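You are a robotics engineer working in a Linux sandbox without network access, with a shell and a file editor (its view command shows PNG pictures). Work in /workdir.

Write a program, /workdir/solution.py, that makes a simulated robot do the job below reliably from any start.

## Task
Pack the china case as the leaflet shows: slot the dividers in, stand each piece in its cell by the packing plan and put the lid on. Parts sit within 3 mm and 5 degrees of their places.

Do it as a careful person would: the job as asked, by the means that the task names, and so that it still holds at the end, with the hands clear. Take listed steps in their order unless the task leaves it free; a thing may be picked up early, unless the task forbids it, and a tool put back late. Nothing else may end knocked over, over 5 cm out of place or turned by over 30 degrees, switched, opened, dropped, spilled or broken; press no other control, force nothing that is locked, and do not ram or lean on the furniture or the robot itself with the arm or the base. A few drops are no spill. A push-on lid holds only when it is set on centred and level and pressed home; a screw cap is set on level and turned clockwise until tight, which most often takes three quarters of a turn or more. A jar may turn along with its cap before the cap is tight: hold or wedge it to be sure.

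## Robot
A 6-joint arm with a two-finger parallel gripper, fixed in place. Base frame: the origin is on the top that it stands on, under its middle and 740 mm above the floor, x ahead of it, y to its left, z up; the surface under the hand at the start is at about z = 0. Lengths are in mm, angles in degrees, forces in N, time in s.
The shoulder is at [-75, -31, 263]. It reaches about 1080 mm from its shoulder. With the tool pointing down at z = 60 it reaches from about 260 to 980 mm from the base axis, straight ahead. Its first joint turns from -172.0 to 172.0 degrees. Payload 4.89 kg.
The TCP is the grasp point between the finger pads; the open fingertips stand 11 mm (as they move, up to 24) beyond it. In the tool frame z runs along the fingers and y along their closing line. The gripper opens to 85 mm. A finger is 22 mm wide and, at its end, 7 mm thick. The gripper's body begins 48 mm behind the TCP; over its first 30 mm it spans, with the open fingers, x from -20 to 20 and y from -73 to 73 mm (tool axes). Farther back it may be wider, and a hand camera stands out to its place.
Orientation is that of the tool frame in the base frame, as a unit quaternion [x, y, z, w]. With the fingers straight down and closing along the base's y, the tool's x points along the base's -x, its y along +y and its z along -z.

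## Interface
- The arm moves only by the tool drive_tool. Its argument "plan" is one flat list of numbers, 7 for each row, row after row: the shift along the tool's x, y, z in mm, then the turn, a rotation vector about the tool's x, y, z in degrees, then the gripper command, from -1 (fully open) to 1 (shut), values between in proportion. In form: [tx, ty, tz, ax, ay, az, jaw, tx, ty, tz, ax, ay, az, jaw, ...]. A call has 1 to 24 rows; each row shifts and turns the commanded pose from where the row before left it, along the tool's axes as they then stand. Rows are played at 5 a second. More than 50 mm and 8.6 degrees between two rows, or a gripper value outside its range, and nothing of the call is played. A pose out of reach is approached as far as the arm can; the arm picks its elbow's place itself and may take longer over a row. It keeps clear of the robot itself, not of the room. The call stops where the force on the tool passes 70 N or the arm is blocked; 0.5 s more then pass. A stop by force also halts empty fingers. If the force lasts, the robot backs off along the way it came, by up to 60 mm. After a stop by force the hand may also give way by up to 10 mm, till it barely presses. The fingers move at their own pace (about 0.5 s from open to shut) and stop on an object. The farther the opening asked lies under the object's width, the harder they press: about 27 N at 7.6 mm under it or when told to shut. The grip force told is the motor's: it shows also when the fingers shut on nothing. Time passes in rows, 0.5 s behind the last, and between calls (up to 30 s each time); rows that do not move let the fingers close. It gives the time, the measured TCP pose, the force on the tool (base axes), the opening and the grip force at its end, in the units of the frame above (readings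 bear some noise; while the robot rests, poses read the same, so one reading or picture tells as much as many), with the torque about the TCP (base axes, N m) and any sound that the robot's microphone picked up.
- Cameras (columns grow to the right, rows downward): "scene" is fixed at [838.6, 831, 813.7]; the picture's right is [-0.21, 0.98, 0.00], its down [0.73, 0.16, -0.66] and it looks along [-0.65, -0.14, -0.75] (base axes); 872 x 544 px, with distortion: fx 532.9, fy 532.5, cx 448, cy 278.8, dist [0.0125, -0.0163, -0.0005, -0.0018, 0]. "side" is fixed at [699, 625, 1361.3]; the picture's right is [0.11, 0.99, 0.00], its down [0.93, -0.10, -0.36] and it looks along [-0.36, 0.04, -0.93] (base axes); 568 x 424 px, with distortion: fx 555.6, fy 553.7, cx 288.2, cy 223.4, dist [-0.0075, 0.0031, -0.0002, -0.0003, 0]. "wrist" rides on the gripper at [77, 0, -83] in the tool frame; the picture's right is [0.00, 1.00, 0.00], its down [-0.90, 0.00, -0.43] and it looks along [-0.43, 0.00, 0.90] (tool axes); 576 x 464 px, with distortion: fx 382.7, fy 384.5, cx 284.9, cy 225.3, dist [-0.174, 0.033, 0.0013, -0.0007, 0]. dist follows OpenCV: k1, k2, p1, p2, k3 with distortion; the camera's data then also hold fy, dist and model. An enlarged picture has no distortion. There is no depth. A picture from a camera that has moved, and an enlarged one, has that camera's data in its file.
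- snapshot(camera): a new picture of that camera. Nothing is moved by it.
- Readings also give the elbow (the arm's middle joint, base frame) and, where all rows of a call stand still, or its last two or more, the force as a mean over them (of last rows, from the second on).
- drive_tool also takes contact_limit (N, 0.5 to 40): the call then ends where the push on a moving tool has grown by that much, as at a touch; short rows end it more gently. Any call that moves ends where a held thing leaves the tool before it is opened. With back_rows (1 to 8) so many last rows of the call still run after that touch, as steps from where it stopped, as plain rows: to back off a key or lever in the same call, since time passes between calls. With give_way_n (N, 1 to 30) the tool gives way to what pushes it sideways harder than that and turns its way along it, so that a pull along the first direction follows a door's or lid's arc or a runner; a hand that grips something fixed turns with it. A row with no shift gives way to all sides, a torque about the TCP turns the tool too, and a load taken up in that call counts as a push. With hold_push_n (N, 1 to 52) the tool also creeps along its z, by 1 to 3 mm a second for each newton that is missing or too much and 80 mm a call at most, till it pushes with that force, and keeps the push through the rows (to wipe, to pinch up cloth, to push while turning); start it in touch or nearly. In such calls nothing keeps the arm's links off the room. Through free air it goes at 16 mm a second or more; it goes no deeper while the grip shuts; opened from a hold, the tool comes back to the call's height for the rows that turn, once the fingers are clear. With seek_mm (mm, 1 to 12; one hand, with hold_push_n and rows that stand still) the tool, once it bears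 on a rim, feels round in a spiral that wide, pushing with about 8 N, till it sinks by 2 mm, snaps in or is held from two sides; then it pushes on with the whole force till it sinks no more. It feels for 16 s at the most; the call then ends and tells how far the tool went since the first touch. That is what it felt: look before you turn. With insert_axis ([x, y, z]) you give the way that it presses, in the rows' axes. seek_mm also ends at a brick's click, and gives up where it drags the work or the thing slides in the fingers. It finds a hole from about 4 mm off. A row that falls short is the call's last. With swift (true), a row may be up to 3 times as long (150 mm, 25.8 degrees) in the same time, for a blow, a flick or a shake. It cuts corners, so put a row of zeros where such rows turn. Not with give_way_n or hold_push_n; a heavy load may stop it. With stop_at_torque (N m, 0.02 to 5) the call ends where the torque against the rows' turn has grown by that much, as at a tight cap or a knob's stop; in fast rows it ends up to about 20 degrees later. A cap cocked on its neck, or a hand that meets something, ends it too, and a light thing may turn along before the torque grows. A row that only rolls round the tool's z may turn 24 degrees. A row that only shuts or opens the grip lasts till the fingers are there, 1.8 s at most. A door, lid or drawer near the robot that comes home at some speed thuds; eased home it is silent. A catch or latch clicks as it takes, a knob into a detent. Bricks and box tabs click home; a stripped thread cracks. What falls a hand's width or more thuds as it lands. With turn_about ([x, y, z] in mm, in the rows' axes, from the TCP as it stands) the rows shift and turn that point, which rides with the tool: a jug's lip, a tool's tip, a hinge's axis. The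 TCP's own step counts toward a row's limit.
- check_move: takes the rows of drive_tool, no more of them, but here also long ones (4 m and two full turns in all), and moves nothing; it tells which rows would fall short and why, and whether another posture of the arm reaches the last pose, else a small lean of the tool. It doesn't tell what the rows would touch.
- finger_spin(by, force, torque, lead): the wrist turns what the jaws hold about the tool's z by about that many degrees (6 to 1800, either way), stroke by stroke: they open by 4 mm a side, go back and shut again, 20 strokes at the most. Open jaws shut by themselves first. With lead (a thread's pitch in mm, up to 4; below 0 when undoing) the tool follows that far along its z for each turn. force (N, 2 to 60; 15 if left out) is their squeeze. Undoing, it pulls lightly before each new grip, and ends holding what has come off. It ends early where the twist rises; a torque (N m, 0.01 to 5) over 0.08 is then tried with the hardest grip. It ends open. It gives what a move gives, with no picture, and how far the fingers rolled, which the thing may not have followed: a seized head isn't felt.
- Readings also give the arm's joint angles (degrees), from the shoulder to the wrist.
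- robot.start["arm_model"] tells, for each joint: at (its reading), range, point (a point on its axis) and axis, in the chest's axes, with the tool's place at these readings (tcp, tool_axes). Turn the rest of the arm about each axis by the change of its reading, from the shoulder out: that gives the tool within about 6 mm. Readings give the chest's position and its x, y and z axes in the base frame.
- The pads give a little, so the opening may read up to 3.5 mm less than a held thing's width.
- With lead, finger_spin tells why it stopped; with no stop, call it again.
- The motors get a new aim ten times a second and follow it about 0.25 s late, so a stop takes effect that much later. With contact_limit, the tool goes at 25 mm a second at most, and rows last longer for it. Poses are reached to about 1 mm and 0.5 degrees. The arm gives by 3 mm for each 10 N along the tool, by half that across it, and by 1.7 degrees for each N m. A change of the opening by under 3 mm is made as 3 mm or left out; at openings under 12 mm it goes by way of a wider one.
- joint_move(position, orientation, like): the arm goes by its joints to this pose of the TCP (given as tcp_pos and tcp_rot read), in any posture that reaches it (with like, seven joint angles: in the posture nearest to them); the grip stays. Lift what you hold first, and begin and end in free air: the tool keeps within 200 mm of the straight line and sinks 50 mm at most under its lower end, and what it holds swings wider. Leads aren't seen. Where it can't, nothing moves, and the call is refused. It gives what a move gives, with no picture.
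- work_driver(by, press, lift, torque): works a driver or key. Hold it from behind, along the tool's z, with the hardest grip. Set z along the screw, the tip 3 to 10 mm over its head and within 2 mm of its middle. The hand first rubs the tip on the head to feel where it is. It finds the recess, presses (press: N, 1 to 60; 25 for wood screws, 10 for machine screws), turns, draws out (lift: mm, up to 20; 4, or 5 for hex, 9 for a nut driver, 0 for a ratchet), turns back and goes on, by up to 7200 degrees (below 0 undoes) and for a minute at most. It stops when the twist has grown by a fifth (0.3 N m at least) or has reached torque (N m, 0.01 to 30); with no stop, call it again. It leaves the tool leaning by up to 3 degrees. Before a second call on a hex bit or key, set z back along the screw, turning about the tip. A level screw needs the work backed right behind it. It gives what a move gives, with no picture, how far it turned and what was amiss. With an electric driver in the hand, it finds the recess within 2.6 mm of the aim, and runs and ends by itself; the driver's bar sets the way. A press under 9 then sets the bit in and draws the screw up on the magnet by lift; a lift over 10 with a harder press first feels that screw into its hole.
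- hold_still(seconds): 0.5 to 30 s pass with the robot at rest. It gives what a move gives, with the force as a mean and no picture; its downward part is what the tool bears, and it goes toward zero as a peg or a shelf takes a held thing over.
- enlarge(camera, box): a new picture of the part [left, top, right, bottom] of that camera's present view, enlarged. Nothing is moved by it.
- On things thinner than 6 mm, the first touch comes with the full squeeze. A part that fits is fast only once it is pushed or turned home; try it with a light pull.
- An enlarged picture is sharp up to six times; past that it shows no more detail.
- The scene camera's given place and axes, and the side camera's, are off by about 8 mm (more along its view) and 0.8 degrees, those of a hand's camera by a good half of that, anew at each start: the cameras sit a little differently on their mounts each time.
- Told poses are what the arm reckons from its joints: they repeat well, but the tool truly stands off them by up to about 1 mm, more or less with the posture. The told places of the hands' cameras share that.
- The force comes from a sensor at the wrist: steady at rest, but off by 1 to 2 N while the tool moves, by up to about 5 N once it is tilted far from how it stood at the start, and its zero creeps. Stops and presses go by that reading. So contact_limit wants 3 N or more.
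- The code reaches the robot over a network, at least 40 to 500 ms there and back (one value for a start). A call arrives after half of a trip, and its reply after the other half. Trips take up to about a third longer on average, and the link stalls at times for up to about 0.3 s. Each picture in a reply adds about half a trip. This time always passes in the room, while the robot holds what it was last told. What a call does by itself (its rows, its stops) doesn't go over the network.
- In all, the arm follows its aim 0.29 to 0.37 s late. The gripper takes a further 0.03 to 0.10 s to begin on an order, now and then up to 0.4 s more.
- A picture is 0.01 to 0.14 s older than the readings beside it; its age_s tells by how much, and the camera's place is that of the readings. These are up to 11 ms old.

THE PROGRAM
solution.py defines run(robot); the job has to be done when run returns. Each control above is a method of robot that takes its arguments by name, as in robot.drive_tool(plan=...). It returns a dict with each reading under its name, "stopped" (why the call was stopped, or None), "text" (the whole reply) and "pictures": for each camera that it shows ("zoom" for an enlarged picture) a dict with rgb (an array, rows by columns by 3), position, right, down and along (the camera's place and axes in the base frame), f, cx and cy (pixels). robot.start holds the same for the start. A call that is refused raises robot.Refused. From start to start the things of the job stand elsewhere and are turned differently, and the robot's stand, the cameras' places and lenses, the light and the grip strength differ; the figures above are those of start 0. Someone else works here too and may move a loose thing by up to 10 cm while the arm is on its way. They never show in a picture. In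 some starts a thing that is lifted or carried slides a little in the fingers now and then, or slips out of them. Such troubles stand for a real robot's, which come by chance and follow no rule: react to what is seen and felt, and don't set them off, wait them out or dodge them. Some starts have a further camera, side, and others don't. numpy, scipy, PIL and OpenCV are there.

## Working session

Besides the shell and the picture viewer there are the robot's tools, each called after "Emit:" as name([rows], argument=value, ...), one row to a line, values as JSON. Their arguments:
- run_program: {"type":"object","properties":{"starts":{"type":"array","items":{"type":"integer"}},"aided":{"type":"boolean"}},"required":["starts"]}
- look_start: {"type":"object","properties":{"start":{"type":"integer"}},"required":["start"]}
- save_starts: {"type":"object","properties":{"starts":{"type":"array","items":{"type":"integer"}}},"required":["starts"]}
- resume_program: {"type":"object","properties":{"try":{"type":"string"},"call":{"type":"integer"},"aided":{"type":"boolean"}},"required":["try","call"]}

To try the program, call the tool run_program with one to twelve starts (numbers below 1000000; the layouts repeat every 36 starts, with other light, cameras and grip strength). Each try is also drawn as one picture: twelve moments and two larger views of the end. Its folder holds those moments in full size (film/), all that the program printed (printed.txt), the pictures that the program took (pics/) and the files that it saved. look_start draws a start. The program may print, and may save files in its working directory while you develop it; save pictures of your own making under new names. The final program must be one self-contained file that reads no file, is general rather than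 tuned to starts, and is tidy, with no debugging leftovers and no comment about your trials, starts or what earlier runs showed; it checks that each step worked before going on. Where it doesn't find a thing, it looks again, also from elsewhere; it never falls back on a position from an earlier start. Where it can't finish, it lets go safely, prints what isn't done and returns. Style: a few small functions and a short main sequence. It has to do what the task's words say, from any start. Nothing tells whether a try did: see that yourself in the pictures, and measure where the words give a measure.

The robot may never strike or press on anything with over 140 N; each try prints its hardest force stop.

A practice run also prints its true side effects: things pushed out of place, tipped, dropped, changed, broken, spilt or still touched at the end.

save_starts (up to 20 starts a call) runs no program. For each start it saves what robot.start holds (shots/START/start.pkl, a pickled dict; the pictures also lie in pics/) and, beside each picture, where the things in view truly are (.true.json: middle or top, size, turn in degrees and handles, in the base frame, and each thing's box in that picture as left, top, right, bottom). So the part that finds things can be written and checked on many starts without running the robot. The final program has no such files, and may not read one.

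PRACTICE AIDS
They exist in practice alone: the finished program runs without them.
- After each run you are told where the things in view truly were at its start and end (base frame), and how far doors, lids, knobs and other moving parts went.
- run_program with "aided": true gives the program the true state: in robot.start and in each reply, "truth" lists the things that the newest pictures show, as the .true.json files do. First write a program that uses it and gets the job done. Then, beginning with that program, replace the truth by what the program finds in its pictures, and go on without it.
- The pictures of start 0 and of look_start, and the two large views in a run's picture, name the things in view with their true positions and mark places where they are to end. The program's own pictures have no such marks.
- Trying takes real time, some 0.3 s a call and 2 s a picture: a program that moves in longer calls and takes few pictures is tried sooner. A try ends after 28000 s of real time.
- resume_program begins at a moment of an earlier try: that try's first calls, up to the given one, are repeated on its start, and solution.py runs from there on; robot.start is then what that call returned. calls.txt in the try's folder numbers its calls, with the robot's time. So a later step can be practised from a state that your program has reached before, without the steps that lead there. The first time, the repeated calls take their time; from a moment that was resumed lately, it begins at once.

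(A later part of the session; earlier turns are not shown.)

Emit:
run_program(starts=[5101,5102,5105,5107,5108,5110,5111,5106], aided=true)

```text
start 5101: the program ran to its end; ended at 843 s after 811 calls; force stops 0; side effects: none; picture: runs/048_start5101/film.png
truly, at the start (base frame, mm): china case middle [617.0, -220.0, 25.0], turned -45.0 degrees; long divider middle [484.0, 96.0, 26.0], turned -44.0 degrees; short divider middle [383.0, 95.0, 26.0], turned -44.0 degrees; short divider middle [489.0, -5.0, 26.0], turned -44.0 degrees; short divider middle [460.0, 70.0, 26.0], turned -44.0 degrees; egg cup middle [867.0, -324.0, 31.0], turned 91.0 degrees; egg cup middle [565.0, -547.0, 31.0], turned -166.0 degrees; egg cup middle [695.0, -597.0, 31.0], turned -112.0 degrees; egg cup middle [534.0, -472.0, 31.0], turned 14.0 degrees; cordial cup middle [741.0, -453.0, 32.0], turned -88.0 degrees; cordial cup middle [540.0, -354.0, 32.0], turned 1.0 degrees; salt shaker middle [930.0, -573.0, 33.0], turned -45.0 degrees; pepper shaker middle [1010.0, -379.0, 33.0], turned -92.0 degrees; china case lid middle [347.0, -84.0, 33.0], turned -51.0 degrees; leaflet middle [698.0, 100.0, 133.0], turned -50.0 degrees; divider rack middle [460.0, 70.0, 9.0], turned -44.0 degrees
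truly, at the end (base frame, mm): china case middle [617.0, -220.0, 25.0], turned -45.0 degrees; long divider middle [617.0, -221.0, 29.0], turned -45.0 degrees; short divider middle [683.0, -248.0, 33.0], turned 129.0 degrees; short divider middle [617.0, -220.0, 29.0], turned 45.0 degrees; short divider middle [578.0, -181.0, 29.0], turned 45.0 degrees; egg cup middle [867.0, -324.0, 31.0], turned 91.0 degrees; egg cup middle [565.0, -547.0, 31.0], turned -166.0 degrees; egg cup middle [695.0, -597.0, 31.0], turned -112.0 degrees; egg cup middle [534.0, -472.0, 31.0], turned 14.0 degrees; cordial cup middle [741.0, -453.0, 32.0], turned -88.0 degrees; cordial cup middle [540.0, -354.0, 32.0], turned 1.0 degrees; salt shaker middle [930.0, -573.0, 33.0], turned -45.0 degrees; pepper shaker middle [1010.0, -379.0, 33.0], turned -92.0 degrees; china case lid middle [347.0, -84.0, 33.0], turned -51.0 degrees; leaflet middle [698.0, 100.0, 133.0], turned -50.0 degrees; divider rack middle [460.0, 70.0, 9.0], turned -44.0 degrees
Stopped, as the fallen short divider is not to be seen. Not done: short divider.

start 5102: the program ran to its end; ended at 811 s after 545 calls; force stops 0; side effects: none; picture: runs/048_start5102/film.png
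truly, at the start (base frame, mm): china case middle [512.0, 113.0, 25.0], turned 144.0 degrees; long divider middle [853.0, 256.0, 26.0], turned -137.0 degrees; short divider middle [859.0, 357.0, 26.0], turned -137.0 degrees; short divider middle [752.0, 258.0, 26.0], turned -137.0 degrees; short divider middle [829.0, 282.0, 26.0], turned -137.0 degrees; egg cup middle [452.0, -203.0, 31.0], turned 39.0 degrees; egg cup middle [615.0, -72.0, 31.0], turned -28.0 degrees; egg cup middle [362.0, 44.0, 31.0], turned 121.0 degrees; egg cup middle [402.0, -23.0, 31.0], turned -89.0 degrees; cordial cup middle [478.0, -86.0, 32.0], turned -28.0 degrees; cordial cup middle [241.0, -103.0, 32.0], turned 7.0 degrees; salt shaker middle [349.0, -183.0, 33.0], turned 163.0 degrees; pepper shaker middle [291.0, -361.0, 33.0], turned -150.0 degrees; china case lid middle [609.0, 371.0, 33.0], turned -162.0 degrees
truly, at the end (base frame, mm): china case middle [522.0, 103.0, 25.0], turned 145.0 degrees; long divider middle [523.0, 103.0, 29.0], turned 145.0 degrees; short divider middle [859.0, 360.0, 26.0], turned -138.0 degrees; short divider middle [521.0, 98.0, 53.0], turned -124.0 degrees; short divider middle [568.0, 70.0, 29.0], turned -125.0 degrees; egg cup middle [452.0, -203.0, 31.0], turned 39.0 degrees; egg cup middle [615.0, -72.0, 31.0], turned -28.0 degrees; egg cup middle [362.0, 44.0, 31.0], turned 121.0 degrees; egg cup middle [402.0, -23.0, 31.0], turned -89.0 degrees; cordial cup middle [478.0, -86.0, 32.0], turned -28.0 degrees; cordial cup middle [241.0, -103.0, 32.0], turned 7.0 degrees; salt shaker middle [349.0, -183.0, 33.0], turned 163.0 degrees; pepper shaker middle [291.0, -361.0, 33.0], turned -150.0 degrees; china case lid middle [609.0, 371.0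, 33.0], turned -162.0 degrees; divider rack middle [828.0, 284.0, 9.0], turned -138.0 degrees; leaflet middle [898.0, 59.0, 133.0], turned -144.0 degrees
Stopped, as the short divider does not go into its slots. Not done: short divider, short divider.

start 5105: the program ran to its end; ended at 509 s after 330 calls; force stops 0; side effects: none; picture: runs/048_start5105/film.png
truly, at the start (base frame, mm): china case middle [615.0, -105.0, 25.0], turned 40.0 degrees; long divider middle [524.0, 193.0, 26.0], turned -34.0 degrees; short divider middle [424.0, 176.0, 26.0], turned -34.0 degrees; short divider middle [545.0, 94.0, 26.0], turned -34.0 degrees; short divider middle [504.0, 164.0, 26.0], turned -34.0 degrees; egg cup middle [924.0, -360.0, 31.0], turned 62.0 degrees; egg cup middle [724.0, -245.0, 31.0], turned 77.0 degrees; egg cup middle [471.0, -266.0, 31.0], turned -157.0 degrees; egg cup middle [830.0, -377.0, 31.0], turned -167.0 degrees; cordial cup middle [848.0, -220.0, 32.0], turned 159.0 degrees; cordial cup middle [622.0, -366.0, 32.0], turned -12.0 degrees; salt shaker middle [760.0, -462.0, 33.0], turned -140.0 degrees; pepper shaker middle [933.0, -574.0, 33.0], turned 8.0 degrees; china case lid middle [306.0, -4.0, 33.0], turned -13.0 degrees; divider rack middle [504.0, 164.0, 9.0], turned -34.0 degrees
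truly, at the end (base frame, mm): china case middle [616.0, -106.0, 25.0], turned 40.0 degrees; long divider middle [616.0, -106.0, 29.0], turned 40.0 degrees; short divider middle [573.0, -142.0, 29.0], turned 130.0 degrees; short divider middle [660.0, -70.0, 29.0], turned 130.0 degrees; short divider middle [616.0, -106.0, 29.0], turned -50.0 degrees; egg cup middle [924.0, -360.0, 31.0], turned 62.0 degrees; egg cup middle [724.0, -245.0, 31.0], turned 77.0 degrees; egg cup middle [471.0, -266.0, 31.0], turned -157.0 degrees; egg cup middle [830.0, -377.0, 31.0], turned -167.0 degrees; cordial cup middle [848.0, -220.0, 32.0], turned 159.0 degrees; cordial cup middle [622.0, -366.0, 32.0], turned -12.0 degrees; salt shaker middle [760.0, -462.0, 33.0], turned -140.0 degrees; pepper shaker middle [933.0, -574.0, 33.0], turned 8.0 degrees; china case lid middle [306.0, -4.0, 33.0], turned -13.0 degrees; leaflet middle [749.0, 183.0, 133.0], turned -45.0 degrees; divider rack middle [504.0, 164.0, 9.0], turned -34.0 degrees

start 5107: the program ran to its end; ended at 705 s after 501 calls; force stops 0; side effects: none; picture: runs/048_start5107/film.png
truly, at the start (base frame, mm): china case middle [648.0, -285.0, 25.0], turned -47.0 degrees; long divider middle [542.0, 57.0, 26.0], turned -68.0 degrees; short divider middle [450.0, 99.0, 26.0], turned -68.0 degrees; short divider middle [504.0, -37.0, 26.0], turned -68.0 degrees; short divider middle [509.0, 44.0, 26.0], turned -68.0 degrees; egg cup middle [874.0, -451.0, 31.0], turned 166.0 degrees; egg cup middle [964.0, -437.0, 31.0], turned 147.0 degrees; egg cup middle [490.0, -528.0, 31.0], turned -140.0 degrees; egg cup middle [884.0, -307.0, 31.0], turned -137.0 degrees; cordial cup middle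 [830.0, -221.0, 32.0], turned -18.0 degrees; cordial cup middle [844.0, -367.0, 32.0], turned 2.0 degrees; salt shaker middle [736.0, -118.0, 33.0], turned 107.0 degrees; pepper shaker middle [745.0, -451.0, 33.0], turned 168.0 degrees; china case lid middle [340.0, -176.0, 33.0], turned -24.0 degrees
truly, at the end (base frame, mm): china case middle [651.0, -287.0, 25.0], turned -47.0 degrees; long divider middle [651.0, -287.0, 29.0], turned 133.0 degrees; short divider middle [613.0, -246.0, 29.0], turned -137.0 degrees; short divider middle [650.0, -287.0, 29.0], turned -137.0 degrees; short divider middle [689.0, -327.0, 29.0], turned 43.0 degrees; egg cup middle [874.0, -451.0, 31.0], turned 166.0 degrees; egg cup middle [964.0, -437.0, 31.0], turned 147.0 degrees; egg cup middle [490.0, -528.0, 31.0], turned -140.0 degrees; egg cup middle [884.0, -307.0, 31.0], turned -137.0 degrees; cordial cup middle [830.0, -221.0, 32.0], turned -18.0 degrees; cordial cup middle [844.0, -367.0, 32.0], turned 2.0 degrees; salt shaker middle [736.0, -118.0, 33.0], turned 107.0 degrees; pepper shaker middle [745.0, -451.0, 33.0], turned 168.0 degrees; china case lid middle [340.0, -176.0, 33.0], turned -24.0 degrees; packing plan middle [1074.0, -240.0, 113.0], turned -59.0 degrees

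start 5108: the program ran to its end; ended at 564 s after 371 calls; force stops 0; side effects: none; picture: runs/048_start5108/film.png
truly, at the start (base frame, mm): china case middle [512.0, -176.0, 25.0], turned 2.0 degrees; long divider middle [435.0, 207.0, 26.0], turned -41.0 degrees; short divider middle [334.0, 202.0, 26.0], turned -41.0 degrees; short divider middle [444.0, 106.0, 26.0], turned -41.0 degrees; short divider middle [412.0, 181.0, 26.0], turned -41.0 degrees; egg cup middle [662.0, -292.0, 31.0], turned -168.0 degrees; egg cup middle [860.0, -366.0, 31.0], turned -145.0 degrees; egg cup middle [477.0, -420.0, 31.0], turned 51.0 degrees; egg cup middle [770.0, -52.0, 31.0], turned -107.0 degrees; cordial cup middle [845.0, -116.0, 32.0], turned -9.0 degrees; cordial cup middle [779.0, -192.0, 32.0], turned -71.0 degrees; salt shaker middle [812.0, -284.0, 33.0], turned -108.0 degrees; pepper shaker middle [946.0, -262.0, 33.0], turned 39.0 degrees; china case lid middle [258.0, -22.0, 33.0], turned -47.0 degrees; leaflet middle [638.0, 224.0, 133.0], turned -42.0 degrees; packing plan middle [989.0, -47.0, 113.0], turned -42.0 degrees
truly, at the end (base frame, mm): china case middle [511.0, -178.0, 25.0], turned 3.0 degrees; long divider middle [511.0, -178.0, 29.0], turned -177.0 degrees; short divider middle [456.0, -181.0, 29.0], turned -87.0 degrees; short divider middle [567.0, -176.0, 29.0], turned -87.0 degrees; short divider middle [512.0, -178.0, 29.0], turned -87.0 degrees; egg cup middle [662.0, -292.0, 31.0], turned -168.0 degrees; egg cup middle [860.0, -366.0, 31.0], turned -145.0 degrees; egg cup middle [477.0, -420.0, 31.0], turned 51.0 degrees; egg cup middle [770.0, -52.0, 31.0], turned -107.0 degrees; cordial cup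 middle [845.0, -116.0, 32.0], turned -9.0 degrees; cordial cup middle [779.0, -192.0, 32.0], turned -71.0 degrees; salt shaker middle [812.0, -284.0, 33.0], turned -108.0 degrees; pepper shaker middle [946.0, -262.0, 33.0], turned 39.0 degrees; china case lid middle [258.0, -22.0, 33.0], turned -47.0 degrees

start 5110: the program ran to its end; ended at 470 s after 366 calls; force stops 0; side effects: none; picture: runs/048_start5110/film.png
truly, at the start (base frame, mm): china case middle [534.0, -223.0, 25.0], turned -171.0 degrees; long divider middle [464.0, 104.0, 26.0], turned -44.0 degrees; short divider middle [363.0, 103.0, 26.0], turned -44.0 degrees; short divider middle [469.0, 3.0, 26.0], turned -44.0 degrees; short divider middle [440.0, 78.0, 26.0], turned -44.0 degrees; egg cup middle [778.0, -187.0, 31.0], turned 117.0 degrees; egg cup middle [636.0, -592.0, 31.0], turned -5.0 degrees; egg cup middle [887.0, -420.0, 31.0], turned 23.0 degrees; egg cup middle [953.0, -324.0, 31.0], turned 36.0 degrees; cordial cup middle [731.0, -355.0, 32.0], turned 62.0 degrees; cordial cup middle [580.0, -531.0, 32.0], turned -84.0 degrees; salt shaker middle [606.0, -393.0, 33.0], turned -65.0 degrees; pepper shaker middle [877.0, -296.0, 33.0], turned 41.0 degrees; china case lid middle [288.0, -73.0, 33.0], turned -44.0 degrees
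truly, at the end (base frame, mm): china case middle [535.0, -223.0, 25.0], turned -171.0 degrees; long divider middle [535.0, -224.0, 29.0], turned 9.0 degrees; short divider middle [480.0, -232.0, 29.0], turned 99.0 degrees; short divider middle [535.0, -223.0, 29.0], turned -81.0 degrees; short divider middle [590.0, -215.0, 29.0], turned -81.0 degrees; egg cup middle [778.0, -187.0, 31.0], turned 117.0 degrees; egg cup middle [636.0, -592.0, 31.0], turned -5.0 degrees; egg cup middle [887.0, -420.0, 31.0], turned 23.0 degrees; egg cup middle [953.0, -324.0, 31.0], turned 36.0 degrees; cordial cup middle [731.0, -355.0, 32.0], turned 62.0 degrees; cordial cup middle [580.0, -531.0, 32.0], turned -84.0 degrees; salt shaker middle [606.0, -393.0, 33.0], turned -65.0 degrees; pepper shaker middle [877.0, -296.0, 33.0], turned 41.0 degrees; china case lid middle [288.0, -73.0, 33.0], turned -44.0 degrees

start 5111: the program ran to its end; ended at 419 s after 334 calls; force stops 0; side effects: none; picture: runs/048_start5111/film.png
truly, at the start (base frame, mm): china case middle [591.0, -325.0, 25.0], turned -47.0 degrees; long divider middle [877.0, -427.0, 26.0], turned 164.0 degrees; short divider middle [967.0, -379.0, 26.0], turned 164.0 degrees; short divider middle [826.0, -339.0, 26.0], turned 164.0 degrees; short divider middle [887.0, -393.0, 26.0], turned 164.0 degrees; egg cup middle [480.0, -97.0, 31.0], turned -6.0 degrees; egg cup middle [377.0, -435.0, 31.0], turned 143.0 degrees; egg cup middle [386.0, -247.0, 31.0], turned 20.0 degrees; egg cup middle [262.0, -114.0, 31.0], turned -114.0 degrees; cordial cup middle [154.0, -439.0, 32.0], turned -111.0 degrees; cordial cup middle [631.0, -144.0, 32.0], turned 24.0 degrees; salt shaker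 middle [274.0, -347.0, 33.0], turned 0.0 degrees; pepper shaker middle [506.0, 47.0, 33.0], turned 160.0 degrees; china case lid middle [915.0, -169.0, 33.0], turned -171.0 degrees; packing plan middle [346.0, -571.0, 113.0], turned 180.0 degrees
truly, at the end (base frame, mm): china case middle [591.0, -325.0, 25.0], turned -47.0 degrees; long divider middle [591.0, -326.0, 29.0], turned 133.0 degrees; short divider middle [629.0, -367.0, 29.0], turned 43.0 degrees; short divider middle [553.0, -285.0, 29.0], turned -137.0 degrees; short divider middle [591.0, -326.0, 29.0], turned -137.0 degrees; egg cup middle [480.0, -97.0, 31.0], turned -6.0 degrees; egg cup middle [377.0, -435.0, 31.0], turned 143.0 degrees; egg cup middle [386.0, -247.0, 31.0], turned 20.0 degrees; egg cup middle [262.0, -114.0, 31.0], turned -114.0 degrees; cordial cup middle [154.0, -439.0, 32.0], turned -111.0 degrees; cordial cup middle [631.0, -144.0, 32.0], turned 24.0 degrees; salt shaker middle [274.0, -347.0, 33.0], turned 0.0 degrees; pepper shaker middle [506.0, 47.0, 33.0], turned 160.0 degrees; china case lid middle [915.0, -169.0, 33.0], turned -171.0 degrees; leaflet middle [746.0, -605.0, 133.0], turned -179.0 degrees; divider rack middle [887.0, -394.0, 9.0], turned 165.0 degrees

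start 5106: the program ran to its end; ended at 613 s after 374 calls; force stops 0; side effects: none; picture: runs/048_start5106/film.png
truly, at the start (base frame, mm): china case middle [523.0, -297.0, 25.0], turned -45.0 degrees; long divider middle [542.0, -21.0, 26.0], turned -56.0 degrees; short divider middle [443.0, -1.0, 26.0], turned -56.0 degrees; short divider middle [525.0, -121.0, 26.0], turned -56.0 degrees; short divider middle [513.0, -41.0, 26.0], turned -56.0 degrees; egg cup middle [881.0, -369.0, 31.0], turned -165.0 degrees; egg cup middle [558.0, -497.0, 31.0], turned 76.0 degrees; egg cup middle [671.0, -264.0, 31.0], turned -82.0 degrees; egg cup middle [851.0, -692.0, 31.0], turned 5.0 degrees; cordial cup middle [951.0, -454.0, 32.0], turned -160.0 degrees; cordial cup middle [714.0, -441.0, 32.0], turned 23.0 degrees; salt shaker middle [759.0, -222.0, 33.0], turned -25.0 degrees; pepper shaker middle [444.0, -554.0, 33.0], turned -33.0 degrees; china case lid middle [304.0, -117.0, 33.0], turned -57.0 degrees; leaflet middle [704.0, 72.0, 133.0], turned -48.0 degrees; divider rack middle [513.0, -41.0, 9.0], turned -56.0 degrees
truly, at the end (base frame, mm): china case middle [517.0, -292.0, 25.0], turned -45.0 degrees; long divider middle [517.0, -292.0, 29.0], turned 135.0 degrees; short divider middle [477.0, -252.0, 29.0], turned -135.0 degrees; short divider middle [556.0, -331.0, 29.0], turned -135.0 degrees; short divider middle [516.0, -292.0, 29.0], turned -135.0 degrees; egg cup middle [881.0, -369.0, 31.0], turned -165.0 degrees; egg cup middle [558.0, -497.0, 31.0], turned 76.0 degrees; egg cup middle [671.0, -264.0, 31.0], turned -82.0 degrees; egg cup middle [851.0, -692.0, 31.0], turned 5.0 degrees; cordial cup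 middle [951.0, -454.0, 32.0], turned -160.0 degrees; cordial cup middle [714.0, -441.0, 32.0], turned 23.0 degrees; salt shaker middle [759.0, -222.0, 33.0], turned -25.0 degrees; pepper shaker middle [444.0, -554.0, 33.0], turned -33.0 degrees; china case lid middle [304.0, -117.0, 33.0], turned -57.0 degrees; divider rack middle [513.0, -41.0, 9.0], turned -56.0 degrees
```

```bash
cd /workdir && ls dev old && python3 dev/ver.py 048 2>&1 | cut -c1-220 | head -60
```

```text
dev:
base.py
build.sh
c_cards.py
c_div.py
c_fall.py
cal1.py
cards.pkl
cards.py
chk.py
col.py
collect.py
data.py
dbg.py
div.pkl
env.py
ev.sh
fake.py
fall.pkl
geo.py
last.py
lg.sh
lint.py
meas.py
meas2.py
mont.py
over.pkl
rk.sh
s1_shapes.py
s2_vision.py
s3_arm.py
s4_bench.py
s5_hands.py
s6_job.py
scenes.pkl
show.py
slips.py
sub.py
sum.py
t_cal.py
t_cards.py
t_cards2.py
t_cards3.py
t_case.py
t_close.py
t_div.py
t_fall.py
t_fit.py
t_gl.py
t_hand.py
t_hand2.py
t_lid.py
t_over.py
t_pieces.py
t_plan.py
t_rack.py
t_salt.py
t_scene.py
t_sits.py
v_div.py
ver.py
x1.pkl
x_case.py
x_div.py
x_end.py
x_map.py
x_piece.py
x_rack.py
x_rack2.py
x_settle.py
x_wall.py

old:
dev_v5
dev_v6
dev_v7
dev_v9c
s1_shapes.py
s2_v4.py
s2_vision.py
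s3_arm.py
s4_bench.py
s5_job.py
solution_v7_clean.py
solution_v9c_clean.py
5101 n8+4 piece 386.9 div 32.8 lid 302.3 z33 tilt 88 | 128: drop; 255:thing is in the way at the short divider; 301:thing is in the way at the short divider; 402:fallen short divider is not to be seen; 504:fallen short d
5102 n8+4 piece 484.6 div 413.3 lid 281.8 z33 tilt 20 | 77:long divider SLIP; 157: drop; 234:short divider does not go into its slots; 286:short divider does not go into its slots; 330:short divider does not go into its 
5105 n8+4 piece 534.9 div 1.1 lid 326.3 z33 tilt 0 | 212: drop
5106 n8+4 piece 435.4 div 1.0 lid 275.7 z33 tilt 0 | 86: drop; 134:fingers missed the long divider
5107 n8+4 piece 258.7 div 1.0 lid 330.2 z33 tilt 0 | 86: drop; 282:short divider does not go into its slots; 372:arm was stopped on its way, or lost its load
5108 n8+4 piece 354.8 div 1.0 lid 297.2 z33 tilt 0 | 104: drop
5110 n8+4 piece 352.5 div 1.0 lid 289.0 z33 tilt 0 | 129: drop
5111 n8+4 piece 391.8 div 1.1 lid 359.6 z33 tilt 0 | 218: drop
```

```bash
cd /workdir && wc -l dev/s*.py && cat dev/s6_job.py
```

```text
  184 dev/s1_shapes.py
  390 dev/s2_vision.py
  217 dev/s3_arm.py
  209 dev/s4_bench.py
  260 dev/s5_hands.py
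  202 dev/s6_job.py
    8 dev/show.py
   22 dev/slips.py
    2 dev/sub.py
   21 dev/sum.py
 1515 total


# ---------------------------------------------------------------- the job

DIAGONALS = (45, 135, 225, 315)


def views_of_case(bench):
    """Six views of the case from above, turning all round, and four of its long sides."""
    case, stops = bench.case, []
    above = Stance(np.array([*case[:2], ABOVE_ALL]), 0)
    for turn in range(-150, 151, 60):
        stops.append([lifted(above._replace(heading=posture(above)[0] + turn), -down) for down in (0, 50, 100)])
    for side, back, height in ((90, 115, 200), (90, -10, 170), (-90, -10, 170), (-90, 115, 200)):
        stops.append([Stance(place(case + [0, 0, side + turn], [-back, 0, height + up]), case[2] + side + turn)
                      for up in (0, 50, 100) for turn in (0, 15, -15, 30, -30)])
    for stances in stops:
        bench.go(bench.choose(stances, 85))
        yield bench.arm.look()


def pin_cards(bench, views):
    """Note where the cards stand exactly, as the hand has to work close in front of them."""
    for card in (PLAN, LEAFLET):
        fits = [refine([view], card, bench.glimpse(view, card)[1], (20, 12, 6, 3)) for view in views]
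        for pose, _, met in sorted(fits, key=lambda found: found[2][0]):
            note('card', card.name, pose.round(1), met.round(2))
            if met[0] > .55:
                bench.poses[card.name] = pose


def survey(bench):
    """Find the things, the side of the case that bears the label, and how the cameras truly sit."""
    arm = bench.arm
    arm.move(at_height(arm.stance, ABOVE_ALL))
    fixed = [arm.look(camera) for camera in bench.cameras]
    for thing in (PLAN, LEAFLET, LID, RACK, CASE):
        score, pose = max((bench.glimpse(view, thing) for view in fixed), key=lambda found: found[0])
        note('glimpse', thing.name, round(score, 2), pose.round())
        if score > .45:
            bench.poses[thing.name] = pose
    bench.find(CASE, ABOVE_ALL)
    views = list(views_of_case(bench))
    case, mount, met = calibrate(views, bench.case)
    note('calibrate', case.round(2), mount.round(2), met.round(2))
    require(np.sum(met < .45) <= 1, 'the case did not stay in its place')
    arm.mounts['wrist'][:] = mount
    pin_cards(bench, [view for view in fixed if align(view, case)])
    labels = [label_share(views, case + [0, 0, turn]) for turn in (0, 180)]
    note('labels', np.round(labels, 2))
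    require(max(labels) > max(.1, 3 * min(labels)), 'the label on the case is not to be seen')
    bench.poses[CASE.name] = case + [0, 0, 180 * np.argmax(labels)]
    bench.find(LID)
    for view in views[:6]:
        bench.note_pieces(view)
    note('pieces', ' '.join('%s(%.0f,%.0f)' % (s.kind, *s.foot[:2]) for s in bench.loose))


def study_plan(bench):
    plans = (read_plan(view, bench.glimpse(view, PLAN)[1]) for view in bench.all_views())
    bench.plan = next(filter(None, plans), None)
    require(bench.plan, 'the packing plan cannot be read')


def take_divider(bench, item):
    for _ in range(3):
        view = bench.find(RACK)
        bench.racked = spot_dividers(view, bench.poses[RACK.name])
        found = sorted((pose for seen, _, pose in bench.racked if seen is item), key=lambda pose: apart(pose, SHOULDER_AT))
        if found:
            bench.racked = [other for other in bench.racked if other[2] is not found[0]]
            pose = refine([view], item, found[0], (5, 3, 2, 1), (3, 3, 1))[0]
            return take(bench, item, approach(bench, grips(item, [*pose[:2], 0], (pose[2], pose[2] + 180)), item.width + 24))
        rack_again(bench, item, min(ROWS, key=[row for _, row, _ in bench.racked].count))
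    raise Setback(f'the {item.name} does not stay in the rack')


def press_home(bench, item, point, heading):
    """Press a part that was put in place; if the fingers meet nothing there, it isn't fitted."""
    left = press(bench, place(bench.case, point), bench.case[2] + heading)
    if left < -2.5:
        bench.fitted.discard((item.name, *point))
    require(abs(left) < 1.8, f'the {item.name} is not home')


def slot_divider(bench, item, along):
    point, turn = ((16, 0, RIM), 0) if item is LONG else ((along, 16, RIM), 90)
    bench.find(CASE)
    if (item.name, *point) not in bench.fitted:
        take_divider(bench, item)
        seat = carry(bench, [along, 0, FLOOR - 5], (turn, turn + 180))
        require(insert(bench, seat, RIM - FLOOR, 14), f'the {item.name} does not go into its slots')
        let_go(bench)
        bench.fitted.add((item.name, *point))
    press_home(bench, item, point, turn)


def bring_piece(bench, kind, cell):
    foot = bench.claim_piece(kind)
    take_piece(bench, kind, stand_up(bench, kind) if foot is None else foot)
    set_down(bench, carry(bench, [*cell, FLOOR], DIAGONALS))


def centre_piece(bench, item, foot, cell):
    """Ease a piece over to the middle of its cell."""
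    stance = approach(bench, grips(item, foot, bench.case[2] + np.array(DIAGONALS)), item.width + 10)
    take(bench, item, stance, lift=5)
    seat = stance._replace(position=stance.position + bench.cell_floor(cell) - foot)
    bench.arm.move(lifted(seat, 5))
    set_down(bench, seat)


def pack_piece(bench, number):
    """Look into the piece's cell, and do what is wanting, until it stands in the middle."""
    kind, cell = bench.plan[number]
    for allowed in (1.7, 1.7, 2, 2.3, 2.6):
        foot = piece_in_cell(bench.find(CASE), kind, bench.cell_floor(cell))
        bench.packed.discard(cell)
        if foot is None:
            bring_piece(bench, kind, cell)
        elif apart(foot, bench.cell_floor(cell)) > allowed:
            centre_piece(bench, KINDS[kind].item, foot, cell)
        else:
            bench.loose = [seen for seen in bench.loose if apart(seen.foot, foot) > 28]
            return bench.packed.add(cell)
    raise Setback(f'the {KINDS[kind].item.name} does not stay in the middle of its cell')


def take_lid(bench):
    """Lift the lid. If it lies under the edge of the robot's stand, it is drawn out from there first."""
    bench.find(LID)
    arm, pose = bench.arm, bench.poses[LID.name]
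    stance = approach(bench, grips(COVER, [*pose[:2], 0], (pose[2], pose[2] + 180)), COVER.width + 20)
    take(bench, COVER, stance, lift=20)
    obstacles = bench.obstacles()
    aside = (stance._replace(position=stance.position + place((0, 0, bearing), [by, 0, 0]))
             for by in range(0, 90, 10) for bearing in range(0, 360, 30))
    clear = roomy(aside, lambda s: bench.room(line(s, at_height(s, TRAVEL), 8), COVER.width, obstacles), 16, -np.inf)
    stance = next(filter(bench.reaches, clear), stance)
    note('drawn', (stance.position - bench.held[1].position).round())
    bench.held = COVER, stance
    still_held = arm.move(lifted(stance, 20), step=10) and arm.move(at_height(stance, TRAVEL), step=20)
    require(still_held, 'the lid slipped out of the fingers')


def close_lid(bench):
    point = (0, 0, SHOULDER + 66)
    if (COVER.name, *point) not in bench.fitted:
        view = bench.find(CASE)
        feet = [(piece_in_cell(view, kind, bench.cell_floor(cell)), bench.cell_floor(cell)) for kind, cell in bench.plan]
        for number, (foot, middle) in enumerate(feet):
            if foot is None or apart(foot, middle) > 2.1:
                pack_piece(bench, number)
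        take_lid(bench)
        require(insert(bench, carry(bench, [0, 0, SHOULDER], (0, 180)), RIM - SHOULDER, 3), 'the lid does not go on')
        let_go(bench, 20)
        del bench.poses[LID.name]
        bench.fitted.add((COVER.name, *point))
    press_home(bench, COVER, point, 0)


def persist(bench, step, *details):
    """Do a step. After a setback: free the hand, look round there and try again. Gives the last setback, if any."""
    setback, bench.blocked = None, []
    for bench.setbacks in range(7):
        try:
            if setback:
                put_back(bench)
                if bench.plan:
                    bench.note_pieces(bench.look_at(bench.arm.position, 280, bench.arm.stance.heading))
            return step(bench, *details)
        except (Setback, ValueError, cv2.error) as error:  # the latter two: a picture that nothing can be fitted to
            note('SETBACK', error)
            setback = error
    return setback


def withdraw(bench):
    """End with the hand open, empty and clear."""
    arm = bench.arm
    try:
        put_back(bench)
    except Setback:
        arm.feel_down(at_height(arm.stance, TIP), step=3, force=6)
        let_go(bench)
    arm.move(at_height(arm.stance, ABOVE_ALL))


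STEPS = [('finding the things', survey), ('reading the plan', study_plan), (LONG.name, slot_divider, LONG, 0),
         *((SHORT.name, slot_divider, SHORT, along) for along in (-PITCH, 0, PITCH)),
         *((KINDS[kind].item.name, pack_piece, number) for number, kind in enumerate(CONTENTS)),
         (COVER.name, close_lid)]


def run(robot):
    bench = Bench(robot)
    for done, (_, *step) in enumerate(STEPS):
        setback = persist(bench, *step)
        if setback:
            print(f'Stopped, as {setback}. Not done: {", ".join(name for name, *_ in STEPS[done:])}.')
            break
    withdraw(bench)
```

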